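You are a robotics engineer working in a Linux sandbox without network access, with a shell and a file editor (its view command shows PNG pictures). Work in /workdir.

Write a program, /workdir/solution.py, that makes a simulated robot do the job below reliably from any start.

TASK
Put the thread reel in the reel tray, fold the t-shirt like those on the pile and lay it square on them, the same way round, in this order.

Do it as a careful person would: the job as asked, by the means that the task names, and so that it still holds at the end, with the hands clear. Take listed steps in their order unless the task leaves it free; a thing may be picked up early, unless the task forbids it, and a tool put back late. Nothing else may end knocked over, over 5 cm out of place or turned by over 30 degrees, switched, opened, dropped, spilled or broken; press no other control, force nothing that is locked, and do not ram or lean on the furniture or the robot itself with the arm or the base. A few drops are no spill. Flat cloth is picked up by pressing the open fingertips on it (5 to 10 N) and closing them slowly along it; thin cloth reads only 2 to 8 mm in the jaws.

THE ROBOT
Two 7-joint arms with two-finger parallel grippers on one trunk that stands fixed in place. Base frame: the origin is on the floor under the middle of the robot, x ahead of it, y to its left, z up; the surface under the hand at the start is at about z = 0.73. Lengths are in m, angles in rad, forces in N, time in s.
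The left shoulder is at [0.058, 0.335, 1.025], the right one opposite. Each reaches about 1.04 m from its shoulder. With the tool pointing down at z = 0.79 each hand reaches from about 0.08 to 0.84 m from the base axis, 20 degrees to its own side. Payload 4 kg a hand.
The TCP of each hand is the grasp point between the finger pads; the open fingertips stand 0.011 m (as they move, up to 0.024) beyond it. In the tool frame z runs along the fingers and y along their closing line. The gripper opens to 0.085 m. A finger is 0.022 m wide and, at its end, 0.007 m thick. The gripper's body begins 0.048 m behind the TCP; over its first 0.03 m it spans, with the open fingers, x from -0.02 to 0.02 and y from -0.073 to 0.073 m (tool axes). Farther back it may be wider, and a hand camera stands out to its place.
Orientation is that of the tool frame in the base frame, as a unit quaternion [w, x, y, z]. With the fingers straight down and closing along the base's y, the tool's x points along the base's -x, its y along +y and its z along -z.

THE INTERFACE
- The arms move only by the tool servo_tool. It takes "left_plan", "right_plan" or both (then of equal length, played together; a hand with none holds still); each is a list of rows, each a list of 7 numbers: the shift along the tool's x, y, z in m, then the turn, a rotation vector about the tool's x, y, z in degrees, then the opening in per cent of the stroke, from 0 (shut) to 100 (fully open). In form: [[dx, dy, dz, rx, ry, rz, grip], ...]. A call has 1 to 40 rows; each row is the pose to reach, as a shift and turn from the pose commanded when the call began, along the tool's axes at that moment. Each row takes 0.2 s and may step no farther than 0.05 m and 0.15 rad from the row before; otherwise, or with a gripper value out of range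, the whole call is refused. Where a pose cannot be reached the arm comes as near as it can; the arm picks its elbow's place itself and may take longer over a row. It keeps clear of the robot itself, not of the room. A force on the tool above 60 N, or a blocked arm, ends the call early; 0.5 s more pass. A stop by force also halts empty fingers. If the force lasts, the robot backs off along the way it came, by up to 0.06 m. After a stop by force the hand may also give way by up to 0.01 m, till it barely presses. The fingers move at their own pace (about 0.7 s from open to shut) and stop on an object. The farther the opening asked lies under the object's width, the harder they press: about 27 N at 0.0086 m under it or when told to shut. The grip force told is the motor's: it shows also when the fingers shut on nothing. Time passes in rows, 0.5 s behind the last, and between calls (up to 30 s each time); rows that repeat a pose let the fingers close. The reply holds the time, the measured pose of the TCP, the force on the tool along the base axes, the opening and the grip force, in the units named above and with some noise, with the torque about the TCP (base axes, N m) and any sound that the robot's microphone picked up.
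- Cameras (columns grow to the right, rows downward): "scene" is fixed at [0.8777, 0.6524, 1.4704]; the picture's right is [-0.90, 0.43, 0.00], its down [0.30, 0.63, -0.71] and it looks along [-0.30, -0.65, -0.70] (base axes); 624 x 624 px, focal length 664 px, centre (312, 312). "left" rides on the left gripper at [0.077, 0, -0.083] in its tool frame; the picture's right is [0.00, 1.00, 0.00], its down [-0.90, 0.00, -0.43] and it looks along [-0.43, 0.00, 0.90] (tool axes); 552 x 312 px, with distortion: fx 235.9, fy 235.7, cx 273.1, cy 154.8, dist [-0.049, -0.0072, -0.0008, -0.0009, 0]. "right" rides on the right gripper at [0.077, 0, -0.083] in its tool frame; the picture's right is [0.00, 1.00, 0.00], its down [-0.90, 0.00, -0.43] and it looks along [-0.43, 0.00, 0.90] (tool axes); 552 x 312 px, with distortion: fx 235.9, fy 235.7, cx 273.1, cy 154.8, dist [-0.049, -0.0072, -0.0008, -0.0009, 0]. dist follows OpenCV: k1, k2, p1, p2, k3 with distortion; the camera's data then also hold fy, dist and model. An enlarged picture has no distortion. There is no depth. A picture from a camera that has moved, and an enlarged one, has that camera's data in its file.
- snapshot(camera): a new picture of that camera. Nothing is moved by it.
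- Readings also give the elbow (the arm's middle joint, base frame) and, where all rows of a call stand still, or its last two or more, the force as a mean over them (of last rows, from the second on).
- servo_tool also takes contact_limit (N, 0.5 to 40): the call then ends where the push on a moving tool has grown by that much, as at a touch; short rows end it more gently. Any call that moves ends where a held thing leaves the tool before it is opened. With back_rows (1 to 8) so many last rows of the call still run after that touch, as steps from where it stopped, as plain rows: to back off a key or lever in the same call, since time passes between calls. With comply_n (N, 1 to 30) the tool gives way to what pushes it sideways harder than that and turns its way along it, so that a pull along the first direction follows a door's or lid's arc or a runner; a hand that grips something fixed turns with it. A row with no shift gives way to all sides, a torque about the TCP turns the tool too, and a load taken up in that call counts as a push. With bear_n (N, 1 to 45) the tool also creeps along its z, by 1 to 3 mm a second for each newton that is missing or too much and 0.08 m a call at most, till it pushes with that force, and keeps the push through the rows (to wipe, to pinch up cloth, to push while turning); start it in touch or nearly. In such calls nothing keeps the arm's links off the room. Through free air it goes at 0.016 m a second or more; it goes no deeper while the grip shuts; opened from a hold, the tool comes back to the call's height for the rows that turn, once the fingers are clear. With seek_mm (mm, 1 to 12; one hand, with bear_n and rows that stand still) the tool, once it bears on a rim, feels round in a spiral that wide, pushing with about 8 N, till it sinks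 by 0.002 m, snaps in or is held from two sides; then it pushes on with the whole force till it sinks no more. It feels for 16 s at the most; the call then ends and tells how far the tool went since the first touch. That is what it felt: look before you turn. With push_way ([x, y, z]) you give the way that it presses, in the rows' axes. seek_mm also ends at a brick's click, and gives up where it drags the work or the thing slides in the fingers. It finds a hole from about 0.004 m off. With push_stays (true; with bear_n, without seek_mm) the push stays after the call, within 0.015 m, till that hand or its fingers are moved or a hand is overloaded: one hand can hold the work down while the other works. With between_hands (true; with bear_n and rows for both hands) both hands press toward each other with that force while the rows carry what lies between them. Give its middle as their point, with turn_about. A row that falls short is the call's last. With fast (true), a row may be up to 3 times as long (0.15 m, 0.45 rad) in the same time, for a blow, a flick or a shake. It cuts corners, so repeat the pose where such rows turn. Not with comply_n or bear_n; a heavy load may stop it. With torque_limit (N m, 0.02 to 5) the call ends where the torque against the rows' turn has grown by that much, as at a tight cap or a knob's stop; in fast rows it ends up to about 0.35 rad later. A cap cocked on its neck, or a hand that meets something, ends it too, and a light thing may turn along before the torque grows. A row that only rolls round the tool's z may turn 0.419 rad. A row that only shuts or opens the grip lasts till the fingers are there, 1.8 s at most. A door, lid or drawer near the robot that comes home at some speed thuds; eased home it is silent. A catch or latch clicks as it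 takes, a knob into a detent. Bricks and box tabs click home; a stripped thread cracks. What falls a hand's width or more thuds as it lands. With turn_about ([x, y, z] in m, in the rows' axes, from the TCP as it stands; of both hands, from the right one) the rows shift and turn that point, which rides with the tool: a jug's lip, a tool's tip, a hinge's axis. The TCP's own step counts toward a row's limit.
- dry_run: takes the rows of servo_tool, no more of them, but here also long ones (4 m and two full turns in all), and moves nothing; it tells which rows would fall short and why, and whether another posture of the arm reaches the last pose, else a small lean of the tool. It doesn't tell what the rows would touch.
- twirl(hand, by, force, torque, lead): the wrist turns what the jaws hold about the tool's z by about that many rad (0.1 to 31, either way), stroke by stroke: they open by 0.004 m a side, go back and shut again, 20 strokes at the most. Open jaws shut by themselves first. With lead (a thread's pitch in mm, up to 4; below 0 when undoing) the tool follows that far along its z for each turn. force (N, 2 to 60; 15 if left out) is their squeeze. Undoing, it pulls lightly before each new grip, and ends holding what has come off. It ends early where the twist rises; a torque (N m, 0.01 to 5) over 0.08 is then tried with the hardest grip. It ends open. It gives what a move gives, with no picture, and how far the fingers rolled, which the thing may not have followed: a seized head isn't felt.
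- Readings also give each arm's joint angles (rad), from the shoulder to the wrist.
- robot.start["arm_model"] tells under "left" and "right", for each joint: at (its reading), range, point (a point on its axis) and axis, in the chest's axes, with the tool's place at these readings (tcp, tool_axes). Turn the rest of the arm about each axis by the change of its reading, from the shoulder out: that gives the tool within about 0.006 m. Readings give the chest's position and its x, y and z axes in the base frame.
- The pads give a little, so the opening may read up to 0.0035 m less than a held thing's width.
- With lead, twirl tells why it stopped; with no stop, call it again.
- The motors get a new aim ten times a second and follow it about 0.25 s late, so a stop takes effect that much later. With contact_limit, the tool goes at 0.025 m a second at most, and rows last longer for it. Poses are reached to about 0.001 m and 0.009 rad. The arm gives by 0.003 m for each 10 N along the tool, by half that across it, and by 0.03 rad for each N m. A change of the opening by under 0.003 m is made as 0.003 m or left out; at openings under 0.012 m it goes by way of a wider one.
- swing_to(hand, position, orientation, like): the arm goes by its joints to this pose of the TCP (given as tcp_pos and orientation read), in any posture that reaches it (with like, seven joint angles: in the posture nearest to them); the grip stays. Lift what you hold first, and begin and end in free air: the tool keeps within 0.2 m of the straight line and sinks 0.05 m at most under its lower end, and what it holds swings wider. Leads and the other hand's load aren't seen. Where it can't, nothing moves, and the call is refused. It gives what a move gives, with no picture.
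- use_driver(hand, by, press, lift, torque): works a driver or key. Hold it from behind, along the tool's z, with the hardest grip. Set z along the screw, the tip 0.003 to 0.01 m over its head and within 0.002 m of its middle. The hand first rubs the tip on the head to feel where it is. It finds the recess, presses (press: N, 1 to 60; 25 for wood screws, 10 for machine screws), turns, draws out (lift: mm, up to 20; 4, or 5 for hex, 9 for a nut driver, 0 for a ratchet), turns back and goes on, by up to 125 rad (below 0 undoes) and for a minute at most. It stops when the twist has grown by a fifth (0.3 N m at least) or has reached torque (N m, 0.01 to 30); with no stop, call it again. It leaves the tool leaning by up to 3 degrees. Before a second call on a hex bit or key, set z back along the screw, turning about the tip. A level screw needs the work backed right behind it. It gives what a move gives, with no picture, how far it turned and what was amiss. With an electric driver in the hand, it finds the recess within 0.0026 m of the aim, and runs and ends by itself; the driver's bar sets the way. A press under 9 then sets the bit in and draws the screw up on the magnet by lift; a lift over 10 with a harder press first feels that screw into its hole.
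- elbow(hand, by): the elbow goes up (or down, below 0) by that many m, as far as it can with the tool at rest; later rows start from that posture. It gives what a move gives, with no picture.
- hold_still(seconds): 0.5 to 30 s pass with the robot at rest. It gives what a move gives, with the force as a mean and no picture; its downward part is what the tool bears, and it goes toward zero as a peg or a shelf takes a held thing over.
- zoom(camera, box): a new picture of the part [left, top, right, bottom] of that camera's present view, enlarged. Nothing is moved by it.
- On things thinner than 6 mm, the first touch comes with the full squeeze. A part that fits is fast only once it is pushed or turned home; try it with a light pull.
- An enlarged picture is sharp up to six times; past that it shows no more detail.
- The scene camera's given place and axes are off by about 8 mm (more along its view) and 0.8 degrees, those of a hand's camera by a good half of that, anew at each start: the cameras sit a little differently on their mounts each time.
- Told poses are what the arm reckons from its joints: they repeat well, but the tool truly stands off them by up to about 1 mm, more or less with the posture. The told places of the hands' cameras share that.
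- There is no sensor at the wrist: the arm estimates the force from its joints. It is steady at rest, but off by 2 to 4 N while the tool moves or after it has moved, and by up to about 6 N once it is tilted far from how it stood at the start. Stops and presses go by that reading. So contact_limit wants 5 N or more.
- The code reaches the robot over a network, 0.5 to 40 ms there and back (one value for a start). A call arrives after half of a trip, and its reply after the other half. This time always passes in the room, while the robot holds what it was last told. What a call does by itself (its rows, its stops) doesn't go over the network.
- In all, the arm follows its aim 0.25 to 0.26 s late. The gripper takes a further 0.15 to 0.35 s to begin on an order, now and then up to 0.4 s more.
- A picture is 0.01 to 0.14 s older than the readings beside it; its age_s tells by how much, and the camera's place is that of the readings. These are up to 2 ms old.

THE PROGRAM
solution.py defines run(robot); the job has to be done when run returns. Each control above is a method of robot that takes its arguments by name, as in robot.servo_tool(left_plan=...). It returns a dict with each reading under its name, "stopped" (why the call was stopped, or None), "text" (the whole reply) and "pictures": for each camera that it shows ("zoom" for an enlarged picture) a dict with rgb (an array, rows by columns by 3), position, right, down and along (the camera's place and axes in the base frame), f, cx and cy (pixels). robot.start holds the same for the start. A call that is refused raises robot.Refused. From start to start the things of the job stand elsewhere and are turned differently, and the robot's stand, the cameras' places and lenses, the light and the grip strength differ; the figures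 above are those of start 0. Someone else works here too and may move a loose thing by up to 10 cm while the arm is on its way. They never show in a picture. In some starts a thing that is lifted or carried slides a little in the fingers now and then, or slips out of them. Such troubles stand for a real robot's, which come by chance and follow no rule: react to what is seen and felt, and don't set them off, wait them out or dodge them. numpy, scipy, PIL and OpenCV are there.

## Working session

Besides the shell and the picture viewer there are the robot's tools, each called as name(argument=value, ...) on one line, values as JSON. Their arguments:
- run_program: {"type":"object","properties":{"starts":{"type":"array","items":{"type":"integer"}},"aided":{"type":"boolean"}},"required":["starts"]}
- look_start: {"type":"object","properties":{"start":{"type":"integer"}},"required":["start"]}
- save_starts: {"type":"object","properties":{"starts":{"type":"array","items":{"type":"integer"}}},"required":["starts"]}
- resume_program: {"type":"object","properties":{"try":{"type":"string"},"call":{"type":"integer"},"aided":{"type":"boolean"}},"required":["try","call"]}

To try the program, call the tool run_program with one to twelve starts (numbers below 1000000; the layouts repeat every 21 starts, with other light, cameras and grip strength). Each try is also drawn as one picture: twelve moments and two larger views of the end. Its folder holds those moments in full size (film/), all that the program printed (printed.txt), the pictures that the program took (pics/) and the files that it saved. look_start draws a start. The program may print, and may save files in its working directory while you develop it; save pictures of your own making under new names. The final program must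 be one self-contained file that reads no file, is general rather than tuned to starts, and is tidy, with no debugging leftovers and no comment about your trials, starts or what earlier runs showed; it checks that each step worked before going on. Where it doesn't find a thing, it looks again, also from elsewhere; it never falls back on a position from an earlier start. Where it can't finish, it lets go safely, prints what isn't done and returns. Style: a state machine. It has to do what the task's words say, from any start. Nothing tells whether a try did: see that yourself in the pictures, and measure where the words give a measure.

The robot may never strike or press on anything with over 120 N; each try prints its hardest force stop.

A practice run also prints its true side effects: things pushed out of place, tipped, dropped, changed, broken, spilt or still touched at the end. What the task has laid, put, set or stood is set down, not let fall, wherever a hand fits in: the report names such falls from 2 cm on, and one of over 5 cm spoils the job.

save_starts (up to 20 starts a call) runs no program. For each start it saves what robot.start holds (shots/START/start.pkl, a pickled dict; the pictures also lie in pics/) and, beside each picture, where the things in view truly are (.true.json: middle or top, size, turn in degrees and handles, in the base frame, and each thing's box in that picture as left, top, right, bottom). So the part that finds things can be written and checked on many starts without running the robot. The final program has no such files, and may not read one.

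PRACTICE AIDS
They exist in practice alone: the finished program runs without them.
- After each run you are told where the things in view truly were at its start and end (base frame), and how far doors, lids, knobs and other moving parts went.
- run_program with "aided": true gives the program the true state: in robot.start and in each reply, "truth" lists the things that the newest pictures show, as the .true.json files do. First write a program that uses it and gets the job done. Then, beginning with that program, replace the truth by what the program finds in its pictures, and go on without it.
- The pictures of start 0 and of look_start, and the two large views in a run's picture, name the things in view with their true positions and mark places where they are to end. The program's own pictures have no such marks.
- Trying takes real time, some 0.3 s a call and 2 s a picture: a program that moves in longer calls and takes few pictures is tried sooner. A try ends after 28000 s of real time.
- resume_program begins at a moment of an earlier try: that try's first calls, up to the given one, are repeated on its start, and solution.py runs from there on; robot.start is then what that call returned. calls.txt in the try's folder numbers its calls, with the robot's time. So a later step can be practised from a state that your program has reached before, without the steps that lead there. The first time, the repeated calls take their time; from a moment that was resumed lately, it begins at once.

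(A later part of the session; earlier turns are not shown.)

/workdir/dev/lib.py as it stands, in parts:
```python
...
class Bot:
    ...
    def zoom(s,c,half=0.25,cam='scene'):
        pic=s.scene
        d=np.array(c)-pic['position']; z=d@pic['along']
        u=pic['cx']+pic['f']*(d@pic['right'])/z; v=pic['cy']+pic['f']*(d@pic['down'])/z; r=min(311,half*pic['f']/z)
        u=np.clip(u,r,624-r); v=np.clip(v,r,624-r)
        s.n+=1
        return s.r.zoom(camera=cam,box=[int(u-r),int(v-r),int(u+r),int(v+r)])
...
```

```bash
cd /workdir; sed -i "s/print('.\\\\n'\*40)/print('-'*2600)/g" dev/log.py; grep -n "2600" dev/log.py | cut -c1-100; for s in 10 19; do grep -E '^   [a-z ]|^==|stopp|reach|bear_n' runs/011_start$s/printed.txt | grep -v '^      T'| sed -n '8,$p' | cut -c1-170; done; cat > dev/last.py <<'E'
import sys,glob
from PIL import Image, ImageDraw
# last.py run1,run2 nhand nzoom : last hand pics and last zooms of each run, a row each
runs=sys.argv[1].split(','); nh=int(sys.argv[2]); nz=int(sys.argv[3]); H=312
rows=[]
for r in runs:
    d=glob.glob(f'/workdir/runs/{r}')[0]
    hs=sorted(glob.glob(d+'/pics/*left.png')+glob.glob(d+'/pics/*right.png')); zs=sorted(glob.glob(d+'/pics/*zoom.png'))
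    row=[]
    for f in (hs[-nh:] if nh else [])+(zs[-nz:] if nz else []):
        im=Image.open(f).convert('RGB'); im=im.crop((150,0,402,230)).resize((342,H),Image.LANCZOS) if 'zoom' not in f else im.resize((H,H),Image.LANCZOS)
        ImageDraw.Draw(im).text((3,3),r+' '+f.split('/')[-1][:-4],fill=(255,0,255)); row.append(im)
    rows.append(row)
W=Image.new('RGB',(max(sum(i.width for i in r) for r in rows),H*len(rows)))
for j,r in enumerate(rows):
    x=0
    for im in r: W.paste(im,(x,j*H)); x+=im.width
W.save('/workdir/pics/s.jpg',quality=88); print(W.size)
E
python3 dev/last.py 011_start10,011_start19 5 0; cp pics/s.jpg pics/s2.jpg; python3 dev/last.py 011_start10,011_start19 0 5
```

```text
67:        j.run(); print('-'*2600); return
71:    j.run(State[name.upper()]); print('-'*2600)
   reel [ 0.739 -0.351] True tray [ 0.737 -0.348] right 37.99999999999999 None
== check_sides after call 17
   shirt (0.438,-0.036,-0.5) share 1.0 u 0.0 0.353
     side 1 [111, 0, 133, 133, 178, 202, 214, 189, 109]
     side -1 [112, 0, 133, 133, 177, 202, 213, 186, 109]
== fold_side after call 19
[21] t=40 n7 bear_n  | l [ 0.452 -0.169  0.731] e7/0 F7 o31.9 q3,7 -0.1,-1.0 | r [ 0.695 -0.249  0.73 ] e7/0 F7 o31.9 q3,7 -0.6,-0.4
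[22] t=48 n10 bear_n  | l [ 0.453 -0.156  0.732] e1/0 F6 o2.9 q3,7 -0.1,-1.0 | r [ 0.696 -0.235  0.732] e1/0 F6 o2.5 q3,7 -0.6,-0.4
== check_sides after call 26
   shirt (0.434,-0.040,-0.7) share 1.0 u -0.0 0.352
     side 1 [114, 0, 133, 133, 177, 201, 214, 190, 110]
     side -1 [71, 73, 75, 75, 75, 76, 78, 79, 79]
== fold_side after call 29
[31] t=66 n7 bear_n  | l [0.695 0.167 0.73 ] e7/0 F6 o32.5 q3,7 -0.2,-0.3 | r [0.452 0.091 0.73 ] e7/0 F6 o31.9 q3,7 -0.5,-1.2
[32] t=73 n10 bear_n  | l [0.695 0.153 0.732] e1/0 F5 o2.5 q3,7 -0.2,-0.3 | r [0.452 0.079 0.732] e2/0 F6 o2.9 q3,7 -0.5,-1.2
== check_sides after call 36
   shirt (0.431,-0.041,-2.3) share 1.0 u -0.001 0.351
     side 1 [72, 74, 76, 77, 78, 79, 79, 79, 79]
     side -1 [74, 77, 77, 78, 79, 79, 81, 80, 79]
== fold_hem after call 39
[42] t=94 n7 bear_n  | l [0.44  0.017 0.733] e14/1 F8 o36.5 q3,7 0.0,-1.4 | r [ 0.435 -0.1    0.735] e12/0 F1 o35.5 q3,7 -0.3,-1.9
[43] t=101 n10 bear_n  | l [0.453 0.008 0.733] e1/1 F6 o4.0 q3,7 0.0,-1.4 | r [ 0.449 -0.092  0.733] e2/0 F6 o4.0 q3,7 -0.3,-1.9
== check_packet after call 51
   packet (0.570,-0.053,-0.9) 0.160x0.157 pile (0.468,-0.367,-0.4) 0.163x0.151
== turn_packet after call 54
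[57] t=126 n5 bear_n  | r [ 0.519 -0.052  0.728] e2/0 F3 o85.1 q3,7 -1.1,1.8
[58] t=134 n34 bear_n  | r [ 0.572 -0.004  0.726] e3/0 F4 o85.7 q3,7 -0.4,-1.0
== check_packet after call 59
   packet (0.519,-0.004,-182.9) 0.168x0.156 pile (0.469,-0.370,-1.9) 0.165x0.152
== lay_packet after call 65
[69] t=150 n7 bear_n  | l [0.599 0.036 0.735] e8/1 F5 o45.2 q3,7 0.2,-1.5 | r [ 0.594 -0.052  0.736] e7/0 F6 o45.2 q3,7 -2.2,-1.2
[70] t=157 n10 bear_n  | l [0.582 0.039 0.739] e5/0 F6 o8.4 q3,7 0.2,-1.5 | r [ 0.578 -0.055  0.738] e4/0 F7 o8.4 q3,7 -2.2,-1.2
== check_pile after call 80
   top (0.458,-0.373,-5.5) 0.179x0.167 extent [-0.106 -0.09 ] [0.089 0.084]
   reel [ 0.674 -0.291] True tray [ 0.673 -0.291] right 38.0 None
== check_sides after call 17
   shirt (0.379,0.061,4.9) share 1.0 u -0.0 0.352
     side 1 [111, 0, 133, 133, 176, 203, 214, 188, 108]
     side -1 [111, 133, 133, 133, 178, 202, 214, 188, 108]
== fold_side after call 20
[22] t=42 n7 bear_n  | l [ 0.408 -0.07   0.73 ] e8/0 F7 o31.9 q3,7 -0.7,-1.5 | r [ 0.655 -0.126  0.731] e7/1 F6 o32.3 q3,7 -0.4,-0.5
[23] t=50 n10 bear_n  | l [ 0.407 -0.057  0.732] e1/0 F6 o2.7 q3,7 -0.6,-1.5 | r [ 0.654 -0.113  0.733] e1/0 F7 o2.3 q3,7 -0.4,-0.5
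== check_sides after call 27
   shirt (0.374,0.061,3.9) share 1.0 u -0.001 0.352
     side 1 [108, 0, 132, 132, 176, 201, 212, 188, 107]
     side -1 [70, 72, 73, 75, 75, 75, 76, 77, 77]
== fold_side after call 30
[32] t=70 n7 bear_n  | l [0.617 0.289 0.73 ] e7/0 F6 o31.9 q3,7 -0.8,-0.7 | r [0.381 0.194 0.731] e6/0 F6 o32.3 q3,7 -0.4,-1.2
[33] t=78 n10 bear_n  | l [0.618 0.276 0.732] e1/0 F6 o2.3 q3,7 -0.8,-0.7 | r [0.382 0.182 0.733] e1/0 F6 o2.7 q3,7 -0.4,-1.2
== check_sides after call 37
   shirt (0.371,0.052,6.8) share 0.88 u -0.001 0.352
     side 1 [78, 81, 82, 81, 81, 82, 82, 81, 80]
     side -1 [71, 74, 75, 76, 77, 77, 80, 81, 80]
== fold_hem after call 40
[43] t=102 n7 bear_n  | l [0.369 0.109 0.734] e13/0 F-0 o35.9 q3,7 -0.2,-2.2 | r [ 0.384 -0.006  0.734] e13/0 F4 o36.3 q3,7 -0.4,-2.1
[44] t=109 n10 bear_n  | l [0.384 0.103 0.734] e1/0 F6 o4.8 q3,7 -0.3,-2.2 | r [0.397 0.004 0.734] e1/0 F6 o4.4 q3,7 -0.4,-2.1
== check_packet after call 52
   packet (0.538,0.073,6.4) 0.158x0.160 pile (0.432,-0.241,4.1) 0.163x0.151
== turn_packet after call 55
[58] t=137 n5 bear_n  | r [0.49  0.067 0.73 ] e1/0 F4 o85.3 q3,7 -1.1,1.8
[59] t=145 n35 bear_n  | r [ 0.549 -0.006  0.727] e2/0 F3 o85.3 q3,7 -0.4,-1.0
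== check_packet after call 60
   packet (0.499,-0.004,-183.6) 0.164x0.159 pile (0.434,-0.241,2.9) 0.162x0.151
== lay_packet after call 64
[68] t=159 n7 bear_n  | l [0.576 0.037 0.735] e8/0 F5 o45.1 q3,7 -0.5,-1.8 | r [ 0.572 -0.052  0.736] e8/0 F5 o46.0 q3,7 -0.3,-1.8
[69] t=166 n10 bear_n  | l [0.561 0.042 0.74 ] e6/0 F6 o6.3 q3,7 -0.5,-1.8 | r [ 0.555 -0.054  0.738] e4/0 F6 o8.4 q3,7 -0.4,-1.8
== check_pile after call 79
   top (0.419,-0.246,0.3) 0.181x0.166 extent [-0.11  -0.092] [0.082 0.082]
(1710, 624)
(1560, 624)
```

View /workdir/pics/s2.jpg

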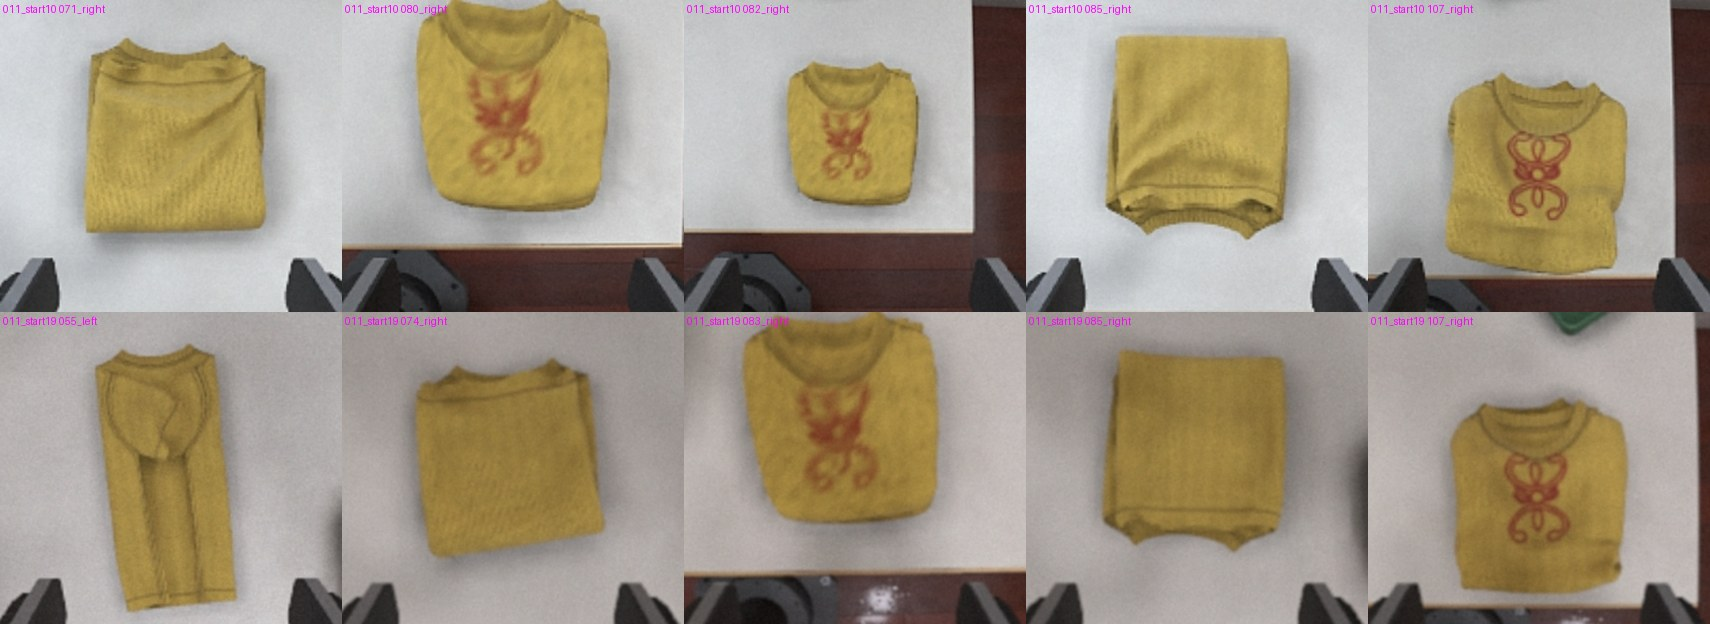

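View /workdir/pics/s.jpg

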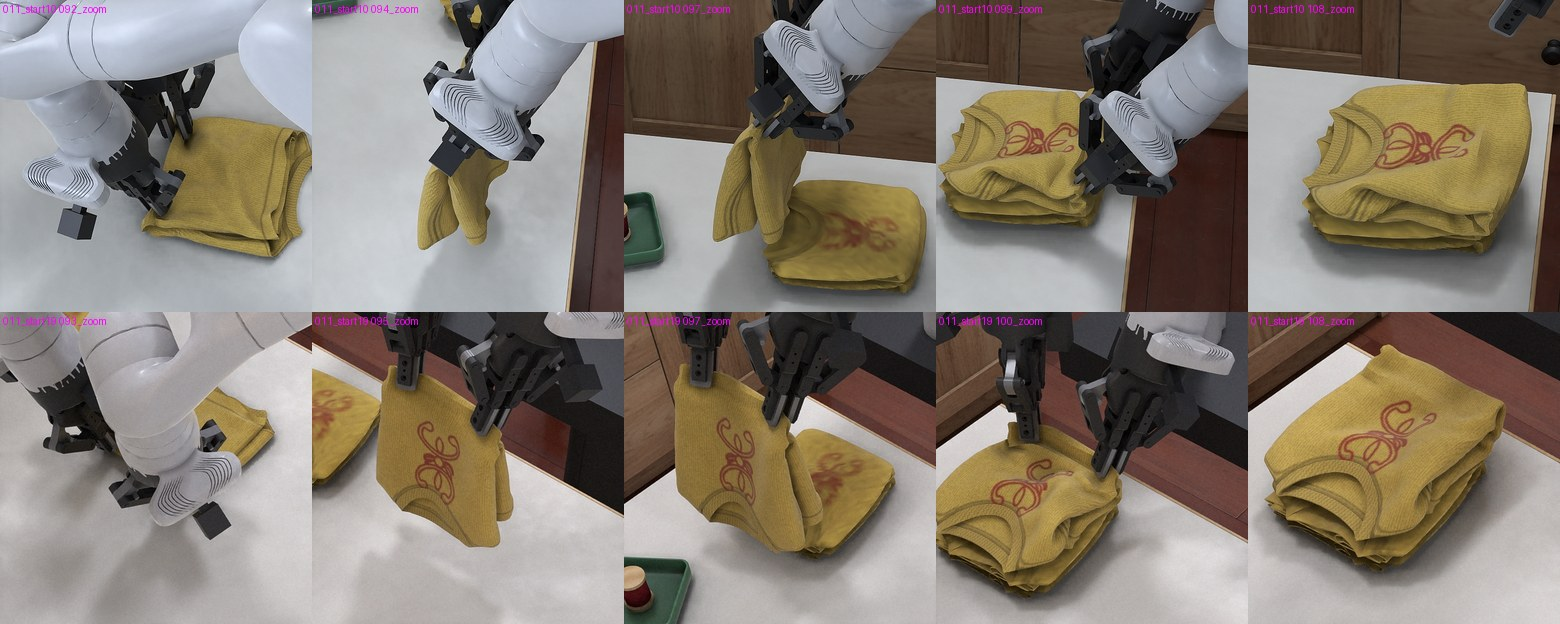

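```bash
cd /workdir/dev; ls; cat p1_motion.py
```

```text
col.py
dev.sh
e1.py
e2.py
e3.py
e4.py
e5.py
last.py
lib.py
log.py
mk.sh
off.py
p1_motion.py
p2_vision.py
p3_job.py
sheet.py
t1.py
t2.py
t3.py
truth.py
vis.py
x1.py
"""Put the thread reel in its tray, fold the t-shirt and lay it square on the pile.

The shirt lies face down. Both hands fold its sides in and its hem up to the collar; one hand
then lifts the packet by the fold, turns it round and lays it on the pile, collar on top.
Lengths are in m and angles in degrees, in the base frame.
"""
from collections import Counter
from dataclasses import dataclass, replace
from enum import Enum, auto

import cv2
import numpy as np
from scipy.optimize import least_squares
from scipy.spatial.transform import Rotation

HANDS = ("left", "right")
SIDE = {"left": 1, "right": -1}
OTHER = {"left": "right", "right": "left"}
SHOULDER = {hand: np.array([0.058, 0.335 * SIDE[hand], 1.025]) for hand in HANDS}
FINGERS_DOWN = np.diag([-1.0, 1.0, -1.0])
UP = np.array([0.0, 0.0, 1.0])
TABLE = 0.73
STROKE = 0.085
TCP_TO_TIP = 0.024
WRIST_TO_TIP = 0.334
WRIST_RANGE = (0.27, 0.705)       # distances from the shoulder that keep the elbow off its stops
CAMERA_FROM_TIP = np.array([0.077, 0.0, -0.083 - TCP_TO_TIP])
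CAMERA_TILT = 25.4
MOUNT_SPREAD = np.array([0.003, 0.003, 0.007, 0.4, 0.4, 0.4])    # how far a camera may sit off
HALF_SHIRT = np.array([(0.0, 0.1335), (0.206, 0.1335), (0.19, 0.1725), (0.266, 0.218),
                       (0.332, 0.088), (0.353, 0.046), (0.341, 0.02)])      # from the hem's middle
HALF_STRIP = (0.07, 0.08)         # at the hem and at the shoulders
CLOTH_HEIGHT = 0.004
PACKET_HEIGHT = 0.016
PILE_HEIGHT = 0.034               # where the pile is widest
TRAY_RIM = 0.021
REEL_RADIUS, REEL_HEIGHT = 0.016, 0.042
MAP_STEP = 0.002                  # MAP holds x and y of the cells in which things are looked for
MAP = np.dstack(np.meshgrid(np.arange(0.2, 0.95, MAP_STEP), np.arange(-0.55, 0.6, MAP_STEP), indexing="ij"))


class Mishap(Exception):
    """A step did not go as planned."""


# ---------------------------------------------------------------- geometry

def direction(angle):
    """The level unit vector at this angle from the base's x."""
    return np.array([np.cos(np.radians(angle)), np.sin(np.radians(angle)), 0.0])


def bearing(vector):
    return np.degrees(np.arctan2(vector[1], vector[0]))


def wrapped(angle):
    return (angle + 180.0) % 360.0 - 180.0


def point(xy, z):
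    return np.array([xy[0], xy[1], z])


@dataclass(frozen=True)
class Frame:
    """Axes on the table: u runs along the heading, v to the left of it."""
    x: float
    y: float
    heading: float

    def at(self, u, v, height=0.0):
        origin = np.array([self.x, self.y, TABLE + height])
        return origin + u * direction(self.heading) + v * direction(self.heading + 90)

    def local(self, points):
        axes = np.array([direction(self.heading)[:2], direction(self.heading + 90)[:2]])
        return (np.asarray(points)[..., :2] - [self.x, self.y]) @ axes.T

    def moved(self, u, v=0.0):
        return Frame(*self.at(u, v)[:2], self.heading)


@dataclass(frozen=True, eq=False)
class Pose:
    """A hand: the point between its shut fingertips, and its opening.

    The fingers point down, are turned by yaw and then lean by the level vector `lean`.
    """
    tip: np.ndarray
    yaw: float
    lean: np.ndarray
    opening: float

    def rotation(self):
        leaning = Rotation.from_rotvec(np.cross(self.lean, UP), degrees=True)
        return (leaning * Rotation.from_euler("z", self.yaw, degrees=True)).as_matrix() @ FINGERS_DOWN

    def shifted(self, shift):
        return replace(self, tip=self.tip + shift)

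    def blended(self, other, share):
        return Pose(self.tip + (other.tip - self.tip) * share,
                    self.yaw + (other.yaw - self.yaw) * share,
                    self.lean + (other.lean - self.lean) * share,
                    self.opening + (other.opening - self.opening) * share)

    def within_reach(self, hand):
        """The same pose, leaning as much more or less as the arm's length asks for."""
        outward = direction(bearing(self.tip - SHOULDER[hand]))
        pose = self
        for _ in range(120):
            span = np.linalg.norm(pose.tip - pose.rotation()[:, 2] * WRIST_TO_TIP - SHOULDER[hand])
            excess = span - np.clip(span, *WRIST_RANGE)
            if abs(excess) < 3e-4 or np.linalg.norm(pose.lean) > 60:
                break
            pose = replace(pose, lean=pose.lean + outward * np.clip(excess * 150, -5, 5))
        return pose


def looking_down(hand, camera, opening=STROKE, heading=0.0, tilt=0.0):
    """The pose that has the hand's camera at `camera`, looking down (back, by tilt), fingers behind."""
    pose = Pose(camera, heading + 180 * SIDE[hand], direction(heading) * (CAMERA_TILT - tilt), opening)
    return pose.shifted(-pose.rotation() @ CAMERA_FROM_TIP)


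# ---------------------------------------------------------------- motion

class Arms:
    """Turns poses in the base frame into the rows of servo_tool, and checks that they were reached."""

    def __init__(self, robot):
        self.robot = robot
        self.reading = robot.start
        self.aim = {}                       # the pose last commanded, as (position, rotation)
        self.pose = {}
        self.unsure = set()                 # hands whose aim was last read while they were loaded
        for hand in HANDS:                  # the last joint tells on which turn the wrist stands
            yaw = SIDE[hand] * (150 - np.degrees(self.reading[hand + "_joint angles"][6]))
            self._adopt_reading(hand, Pose(UP, yaw, UP, self.opening(hand)))

    def opening(self, hand):
        return self.reading[hand + "_opening"]

    def push(self, hand):
        return self.reading[hand + "_contact_force"][2]

    def measured(self, hand):
        w, x, y, z = self.reading[hand + "_orientation"]
        return np.array(self.reading[hand + "_tcp_pos"]), Rotation.from_quat([x, y, z, w]).as_matrix()

    def _adopt_reading(self, hand, like):
        position, rotation = self.aim[hand] = self.measured(hand)
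        fingers = rotation[:, 2]
        lean = direction(bearing(fingers)) * np.degrees(np.arccos(np.clip(-fingers[2], -1, 1)))
        upright = Rotation.from_rotvec(-np.cross(lean, UP), degrees=True).as_matrix() @ rotation
        yaw = like.yaw + wrapped(bearing(-upright[:, 0]) - like.yaw)
        self.pose[hand] = Pose(position + fingers * TCP_TO_TIP, yaw, lean, like.opening)

    def move(self, ways, step=0.04, turn=7.0, rest=0, **options):
        """Takes each hand through its list of poses, in rows of at most `step` and `turn`."""
        rows = {hand: [] for hand in ways}
        now = {hand: self.pose[hand] for hand in ways}
        for index in range(max(map(len, ways.values()))):
            goal = {hand: way[min(index, len(way) - 1)] for hand, way in ways.items()}
            count = max(self._rows_needed(hand, now[hand], goal[hand], step, turn) for hand in ways)
            for hand in ways:
                rows[hand] += [now[hand].blended(goal[hand], (i + 1) / count) for i in range(count)]
            now = goal
        self.play({hand: poses + poses[-1:] * rest for hand, poses in rows.items()}, **options)

    @staticmethod
    def _rows_needed(hand, start, goal, step, turn):
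        samples = [start.blended(goal, share).within_reach(hand) for share in np.linspace(0, 1, 5)]
        rate = max(np.hypot(b.yaw - a.yaw, np.linalg.norm(b.lean - a.lean))
                   for a, b in zip(samples, samples[1:])) * 4
        return max(1, int(np.ceil(max(np.linalg.norm(goal.tip - start.tip) / step, rate / turn))))

    def play(self, rows, **options):
        """Plays one row for each pose. A touch ends it early only where contact_limit is given."""
        for first in range(0, max(map(len, rows.values())), 40):
            part = {hand: poses[first:first + 40] for hand, poses in rows.items()}
            plans = {hand + "_plan": self._plan(hand, poses) for hand, poses in part.items()}
            try:
                self.reading = self.robot.servo_tool(**plans, **options)
            except self.robot.Refused as refusal:
                for hand in part:
                    self._adopt_reading(hand, self.pose[hand])
                raise Mishap(f"a move was refused: {refusal}") from None
            stopped = self.reading["stopped"]
            loaded = bool(stopped) or "bear_n" in options
            misses = [self._settle(hand, poses[-1], loaded) for hand, poses in part.items()]
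            if stopped and "contact_limit" in options:
                return
            if stopped:
                raise Mishap(f"a move was stopped: {stopped}")
            if not loaded and max(misses) > 0.012:
                raise Mishap("a hand did not get to its place")

    def _plan(self, hand, poses):
        origin, axes = self.aim[hand]
        plan = []
        for pose in poses:
            rotation = pose.within_reach(hand).rotation()
            position = pose.tip - rotation[:, 2] * TCP_TO_TIP
            turn = Rotation.from_matrix(axes.T @ rotation).as_rotvec(degrees=True)
            grip = np.clip(pose.opening / STROKE * 100, 0, 100)
            plan.append([float(value) for value in (*axes.T @ (position - origin), *turn, grip)])
            self.aim[hand] = position, rotation
        return plan

    def _settle(self, hand, goal, loaded):
        """Books where the hand has ended and returns how far that is from its aim."""
        miss = np.linalg.norm(self.measured(hand)[0] - self.aim[hand][0])
        self.pose[hand] = goal
        if loaded or miss > 0.004 or hand in self.unsure:
            self._adopt_reading(hand, goal)
            self.unsure.discard(hand)
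        if loaded:
            self.unsure.add(hand)
        return miss

    def set_opening(self, hands, opening, rest=1):
        self.move({hand: [replace(self.pose[hand], opening=opening)] for hand in hands}, rest=rest)

    def rise(self, hands, height):
        """Straight up till the fingertips are at least this high."""
        low = {hand: [self.pose[hand].shifted(UP * (height - self.pose[hand].tip[2]))]
               for hand in hands if self.pose[hand].tip[2] < height - 0.005}
        if low:
            self.move(low)
```

```bash
cd /workdir/dev; cat p2_vision.py
```

```text
# ---------------------------------------------------------------- pictures

class View:
    """A picture: its colours, told relative to the table's, and where its pixels lie in the room."""

    def __init__(self, picture, hand=None, tool=None, mount=np.zeros(6)):
        self.picture, self.hand, self.mount = picture, hand, mount
        self.lens = np.array([[picture["f"], 0, picture["cx"] - 0.5],
                              [0, picture.get("fy", picture["f"]), picture["cy"] - 0.5], [0, 0, 1]])
        self.distortion = np.array(picture["dist"], float)
        rgb = cv2.GaussianBlur(np.asarray(picture["rgb"], np.float32), (0, 0), 0.6) + 4
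        self.clear = self._clear_of_fingers(tool, rgb.shape[:2])
        redness, yellowness = np.log(rgb[..., 0] / rgb[..., 1]), np.log(rgb[..., 1] / rgb[..., 2])
        bright = self.clear & (rgb[..., 1] > 0.55 * np.percentile(rgb[..., 1][self.clear], 95))
        table = bright & (yellowness < np.percentile(yellowness[bright], 15) + 0.2)
        self.redness = redness - np.median(redness[table])
        self.yellowness = yellowness - np.median(yellowness[table])
        self.light = rgb[..., 1] / np.median(rgb[..., 1][table])

    def _clear_of_fingers(self, tool, shape):
        clear = np.ones(shape, np.uint8)
        if tool is not None:
            position, rotation, opening = tool
            gap, end = opening / 2 - 0.007, 0.031 - 0.16 * opening
            for side in (1, -1):
                finger = [(x, side * y, z) for x in (-0.017, 0.017) for y, z in
                          ((gap, end), (gap + 0.021, end), (gap, -0.035), (gap + 0.045, -0.035))]
                corners = self.pixels(position + np.array(finger) @ rotation.T)
                cv2.fillConvexPoly(clear, cv2.convexHull(corners.astype(np.int32)), 0)
            if opening < 0.06:
                held = np.array(np.meshgrid((-0.04, 0.02), (-0.024, 0.024), (-0.03, 0.024))).reshape(3, -1).T
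                corners = self.pixels(position + held @ rotation.T)
                cv2.fillConvexPoly(clear, cv2.convexHull(corners.astype(np.int32)), 0)
            clear[int(0.9 * shape[0]):] = 0
        return clear > 0

    def camera(self):
        """The camera's place and axes, put right by what is known of its mount."""
        axes = np.array([self.picture[name] for name in ("right", "down", "along")], float).T
        position = np.array(self.picture["position"]) + axes @ self.mount[:3]
        return position, axes @ Rotation.from_rotvec(self.mount[3:], degrees=True).as_matrix()

    def pixels(self, points):
        position, axes = self.camera()
        local = (points - position) @ axes
        flat = np.clip(local[..., :2] / np.maximum(local[..., 2:], 1e-3), -1.6, 1.6)
        squared = (flat ** 2).sum(-1, keepdims=True)
        flat = flat * (1 + self.distortion[0] * squared + self.distortion[1] * squared ** 2)
        return flat * self.lens.diagonal()[:2] + self.lens[:2, 2]

    def places(self, pixels, height):
        """Where the rays through these pixels are this high above the table, as x and y."""
        position, axes = self.camera()
        flat = cv2.undistortPoints(pixels.reshape(-1, 1, 2).astype(float), self.lens, self.distortion)[:, 0]
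        rays = np.column_stack([flat, np.ones(len(flat))]) @ axes.T
        return position[:2] + rays[:, :2] * (TABLE + height - position[2]) / np.minimum(rays[:, 2:], -0.05)

    def from_above(self, layer, height):
        """A layer of the picture laid on MAP at this height, with nan where it is not seen."""
        pixels = self.pixels(np.dstack([MAP, np.full(MAP.shape[:2], TABLE + height)])).astype(np.float32)
        layer = np.where(self.clear, layer, np.nan).astype(np.float32)
        return cv2.remap(layer, pixels[..., 0], pixels[..., 1], cv2.INTER_LINEAR, borderValue=np.nan)

    def cloth(self):
        return np.minimum.reduce([self.yellowness - 0.28, self.yellowness - self.redness - 0.2,
                                  self.redness + 0.12, self.light - 0.12])

    def green(self):
        return np.minimum(-0.2 - self.redness, self.yellowness + 0.1)

    def thread(self):
        return np.minimum(self.redness - 0.75, 0.3 - self.yellowness)

    def wood(self):
        """From 0 to 1: how much a pixel looks like the reel's bare ends."""
        warm = np.clip((self.redness + self.yellowness - 0.08) / 0.15, 0, 1)
        return warm * (self.cloth() < 0) * (self.redness < 0.32) * (self.light > 0.45)

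    def blobs(self, layer, height):
        """The patches where a layer is above zero, the largest first."""
        zoom = 3
        mask = cv2.resize(np.where(self.clear, layer, -1).astype(np.float32), None, fx=zoom, fy=zoom) > 0
        mask = cv2.morphologyEx(mask.astype(np.uint8), cv2.MORPH_OPEN, np.ones((5, 5), np.uint8))
        inner = cv2.erode(self.clear.astype(np.uint8), np.ones((5, 5), np.uint8), borderValue=0)
        found = []
        for contour in cv2.findContours(mask, cv2.RETR_EXTERNAL, cv2.CHAIN_APPROX_NONE)[0]:
            if len(contour) > 12 * zoom:
                contour = contour[::zoom, 0]
                seen = inner[contour[:, 1] // zoom, contour[:, 0] // zoom] > 0
                found.append(Blob(self, (contour + 0.5) / zoom - 0.5, seen, height))
        return sorted((blob for blob in found if on_map(blob.centre)), key=lambda blob: -blob.area)


class Blob:
    """The outline of a patch in a picture. `seen` marks its true edges, as against where the view ends."""

    def __init__(self, view, pixels, seen, height):
        self.view, self.pixels, self.seen, self.height = view, pixels, seen, height
        self.outline = view.places(pixels, height)
        moments = cv2.moments((self.outline * 1000).astype(np.float32))
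        self.area = moments["m00"] / 1e6
        self.centre = np.array([moments["m10"], moments["m01"]]) / max(moments["m00"], 1e-9) / 1000
        self.whole = seen.mean() > 0.97

    def edge(self):
        return self.view.places(self.pixels[self.seen], self.height)


def on_map(xy):
    return bool(np.all(xy > MAP[0, 0]) and np.all(xy < MAP[-1, -1]))


def distances(points, polygon):
    """How far each point lies from the nearest side of a polygon."""
    starts, sides = polygon, np.roll(polygon, -1, axis=0) - polygon
    offsets = points[:, None] - starts
    shares = np.clip((offsets * sides).sum(-1) / np.maximum((sides ** 2).sum(-1), 1e-12), 0, 1)
    return np.linalg.norm(offsets - shares[..., None] * sides, axis=-1).min(axis=1)


# ---------------------------------------------------------------- finding things

def half_width(u):
    """Of the strip that the side folds leave. It tapers, so that the hem's flaps are wide and stay shut."""
    return np.interp(u, [0.0, HALF_SHIRT[4, 0]], HALF_STRIP)


def shirt_shape(folded=()):
    """The shirt's outline in its own frame, with these sides (1 left, -1 right) folded in."""
    u, v = HALF_SHIRT.T
    left, right = (np.column_stack([u, side * (np.minimum(v, half_width(u)) if side in folded else v)])
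                   for side in (1, -1))
    return np.vstack([left, right[::-1]])


def match_shape(views, shape):
    """The frame in which a shape best covers the cloth seen, to a few mm and degrees."""
    cloth = sum(np.nan_to_num(view.from_above(np.sign(view.cloth()), CLOTH_HEIGHT)) for view in views)
    cloth = np.clip(cloth, -1, 1)[::2, ::2]
    cell, reach, best = 2 * MAP_STEP, 110, (-np.inf, None)
    for heading in range(-35, 36, 5):
        corners = np.array([Frame(0, 0, heading).at(u, v)[1::-1] for u, v in shape]) / cell + reach
        inside = cv2.fillPoly(np.zeros((2 * reach + 1,) * 2, np.float32), [corners.round().astype(np.int32)], 1)
        pattern = 2 * inside - cv2.dilate(inside, np.ones((11, 11), np.uint8))
        score = cv2.filter2D(cloth, -1, pattern, borderType=cv2.BORDER_CONSTANT)
        row, column = np.unravel_index(score.argmax(), score.shape)
        best = max(best, (score.max(), Frame(*MAP[2 * row, 2 * column], heading)), key=lambda pair: pair[0])
    return best[1]


def fit_shape(views, shape, calibrate=False):
    """Fits a shape to the cloth's edges. Gives its frame, the cloth's blobs and the share of them on it.

    With calibrate, the mounts of the hands' cameras are fitted too, and left in the views.
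    """
    rough = match_shape(views, shape)
    contour = (shape * 1000).astype(np.float32)
    blobs = [blob for view in views for blob in view.blobs(view.cloth(), CLOTH_HEIGHT)
             if blob.area > 0.003 and blob.seen.any()
             and cv2.pointPolygonTest(contour, tuple(rough.local(blob.centre) * 1000), True) > -10]
    if not blobs:
        raise Mishap("the shirt is not in view")

    def frame_of(values):
        return Frame(rough.x + values[0] / 1000, rough.y + values[1] / 1000, rough.heading + values[2])

    def misfit(values):
        if calibrate:
            for view in views:
                view.mount = values[3:].reshape(2, 6)[HANDS.index(view.hand)] * MOUNT_SPREAD
        edges = np.vstack([blob.edge()[::2] for blob in blobs])
        return np.concatenate([distances(frame_of(values).local(edges), shape) * 1000, values[3:]])

    values = np.zeros(15 if calibrate else 3)
    for tolerance in (10.0, 2.0):
        values = least_squares(misfit, values, loss="cauchy", f_scale=tolerance, max_nfev=30).x
    return frame_of(values), blobs, np.mean(misfit(values) < 7)


@dataclass(frozen=True)
class Box:
    """A rectangle about the origin of a frame."""
    frame: Frame
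    length: float
    width: float

    def corners(self):
        return np.array([(-1, -1), (1, -1), (1, 1), (-1, 1)]) * [self.length / 2, self.width / 2]

    @property
    def centre(self):
        return np.array([self.frame.x, self.frame.y])


def fit_box(blob, heading=0.0):
    """The rectangle that best fits a blob's edge, turned by less than 45 degrees from `heading`."""
    edge = blob.edge()
    centre, _, angle = cv2.minAreaRect((edge * 1000).astype(np.float32))
    angle = heading + (angle - heading + 45) % 90 - 45
    size = np.ptp(Frame(0, 0, angle).local(edge), axis=0) * 1000

    def box_of(values):
        return Box(Frame(*values[:2] / 1000, values[2]), *values[3:] / 1000)

    def misfit(values):
        box = box_of(values)
        return distances(box.frame.local(edge), box.corners()) * 1000

    return box_of(least_squares(misfit, [*centre, angle, *size], loss="soft_l1", f_scale=2.0).x)


def find_pile(view):
    """The blob of folded shirts: the cloth that has a print on it."""
    for blob in view.blobs(view.cloth(), PILE_HEIGHT):
        inside = cv2.fillPoly(np.zeros(view.clear.shape, np.uint8), [blob.pixels.round().astype(np.int32)], 1)
        redness = view.redness[inside > 0]
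        if 0.012 < blob.area < 0.06 and np.mean(redness > np.median(redness) + 0.15) > 0.02:
            return blob
    return None


def find_packet(view, near):
    blobs = [blob for blob in view.blobs(view.cloth(), PACKET_HEIGHT)
             if blob.area > 0.01 and np.linalg.norm(blob.centre - near) < 0.16]
    return min(blobs, key=lambda blob: np.linalg.norm(blob.centre - near), default=None)


def find_tray(view):
    return next((blob for blob in view.blobs(view.green(), TRAY_RIM) if 0.003 < blob.area < 0.025), None)


def find_upright_reel(view, floor=0.0):
    """The middle of the reel's top: a disc of bare wood with none around it."""
    wood = view.from_above(view.wood(), floor + REEL_HEIGHT)
    radius = np.hypot(*np.mgrid[-12:13, -12:13]) * MAP_STEP
    disc, ring = radius <= REEL_RADIUS, (radius > REEL_RADIUS) & (radius < 1.45 * REEL_RADIUS)
    score = cv2.filter2D(np.nan_to_num(wood), -1, disc / disc.sum() - ring / ring.sum())
    hidden = cv2.filter2D(np.isnan(wood).astype(np.float32), -1, ring / ring.sum())
    score -= hidden
    near_best = score > score.max() - 0.05
    peak = MAP[np.unravel_index(score.argmax(), score.shape)]
    near_best &= np.linalg.norm(MAP - peak, axis=-1) < REEL_RADIUS
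    return MAP[near_best].mean(axis=0) if score.max() > 0.55 else None


def find_lying_reel(view):
    """The middle of a small patch of red thread in light surroundings."""
    for blob in view.blobs(view.thread(), REEL_RADIUS):
        turns = np.linspace(0, 360, 24, endpoint=False)
        ring = view.pixels(np.array([point(blob.centre, TABLE) + 0.04 * direction(turn) for turn in turns]))
        columns, rows = np.clip(ring.round().astype(int), 0, np.array(view.clear.shape[::-1]) - 1).T
        if 2.5e-4 < blob.area < 2e-3 and np.mean(view.light[rows, columns] > 0.3) > 0.75:
            return blob.centre
    return None
```

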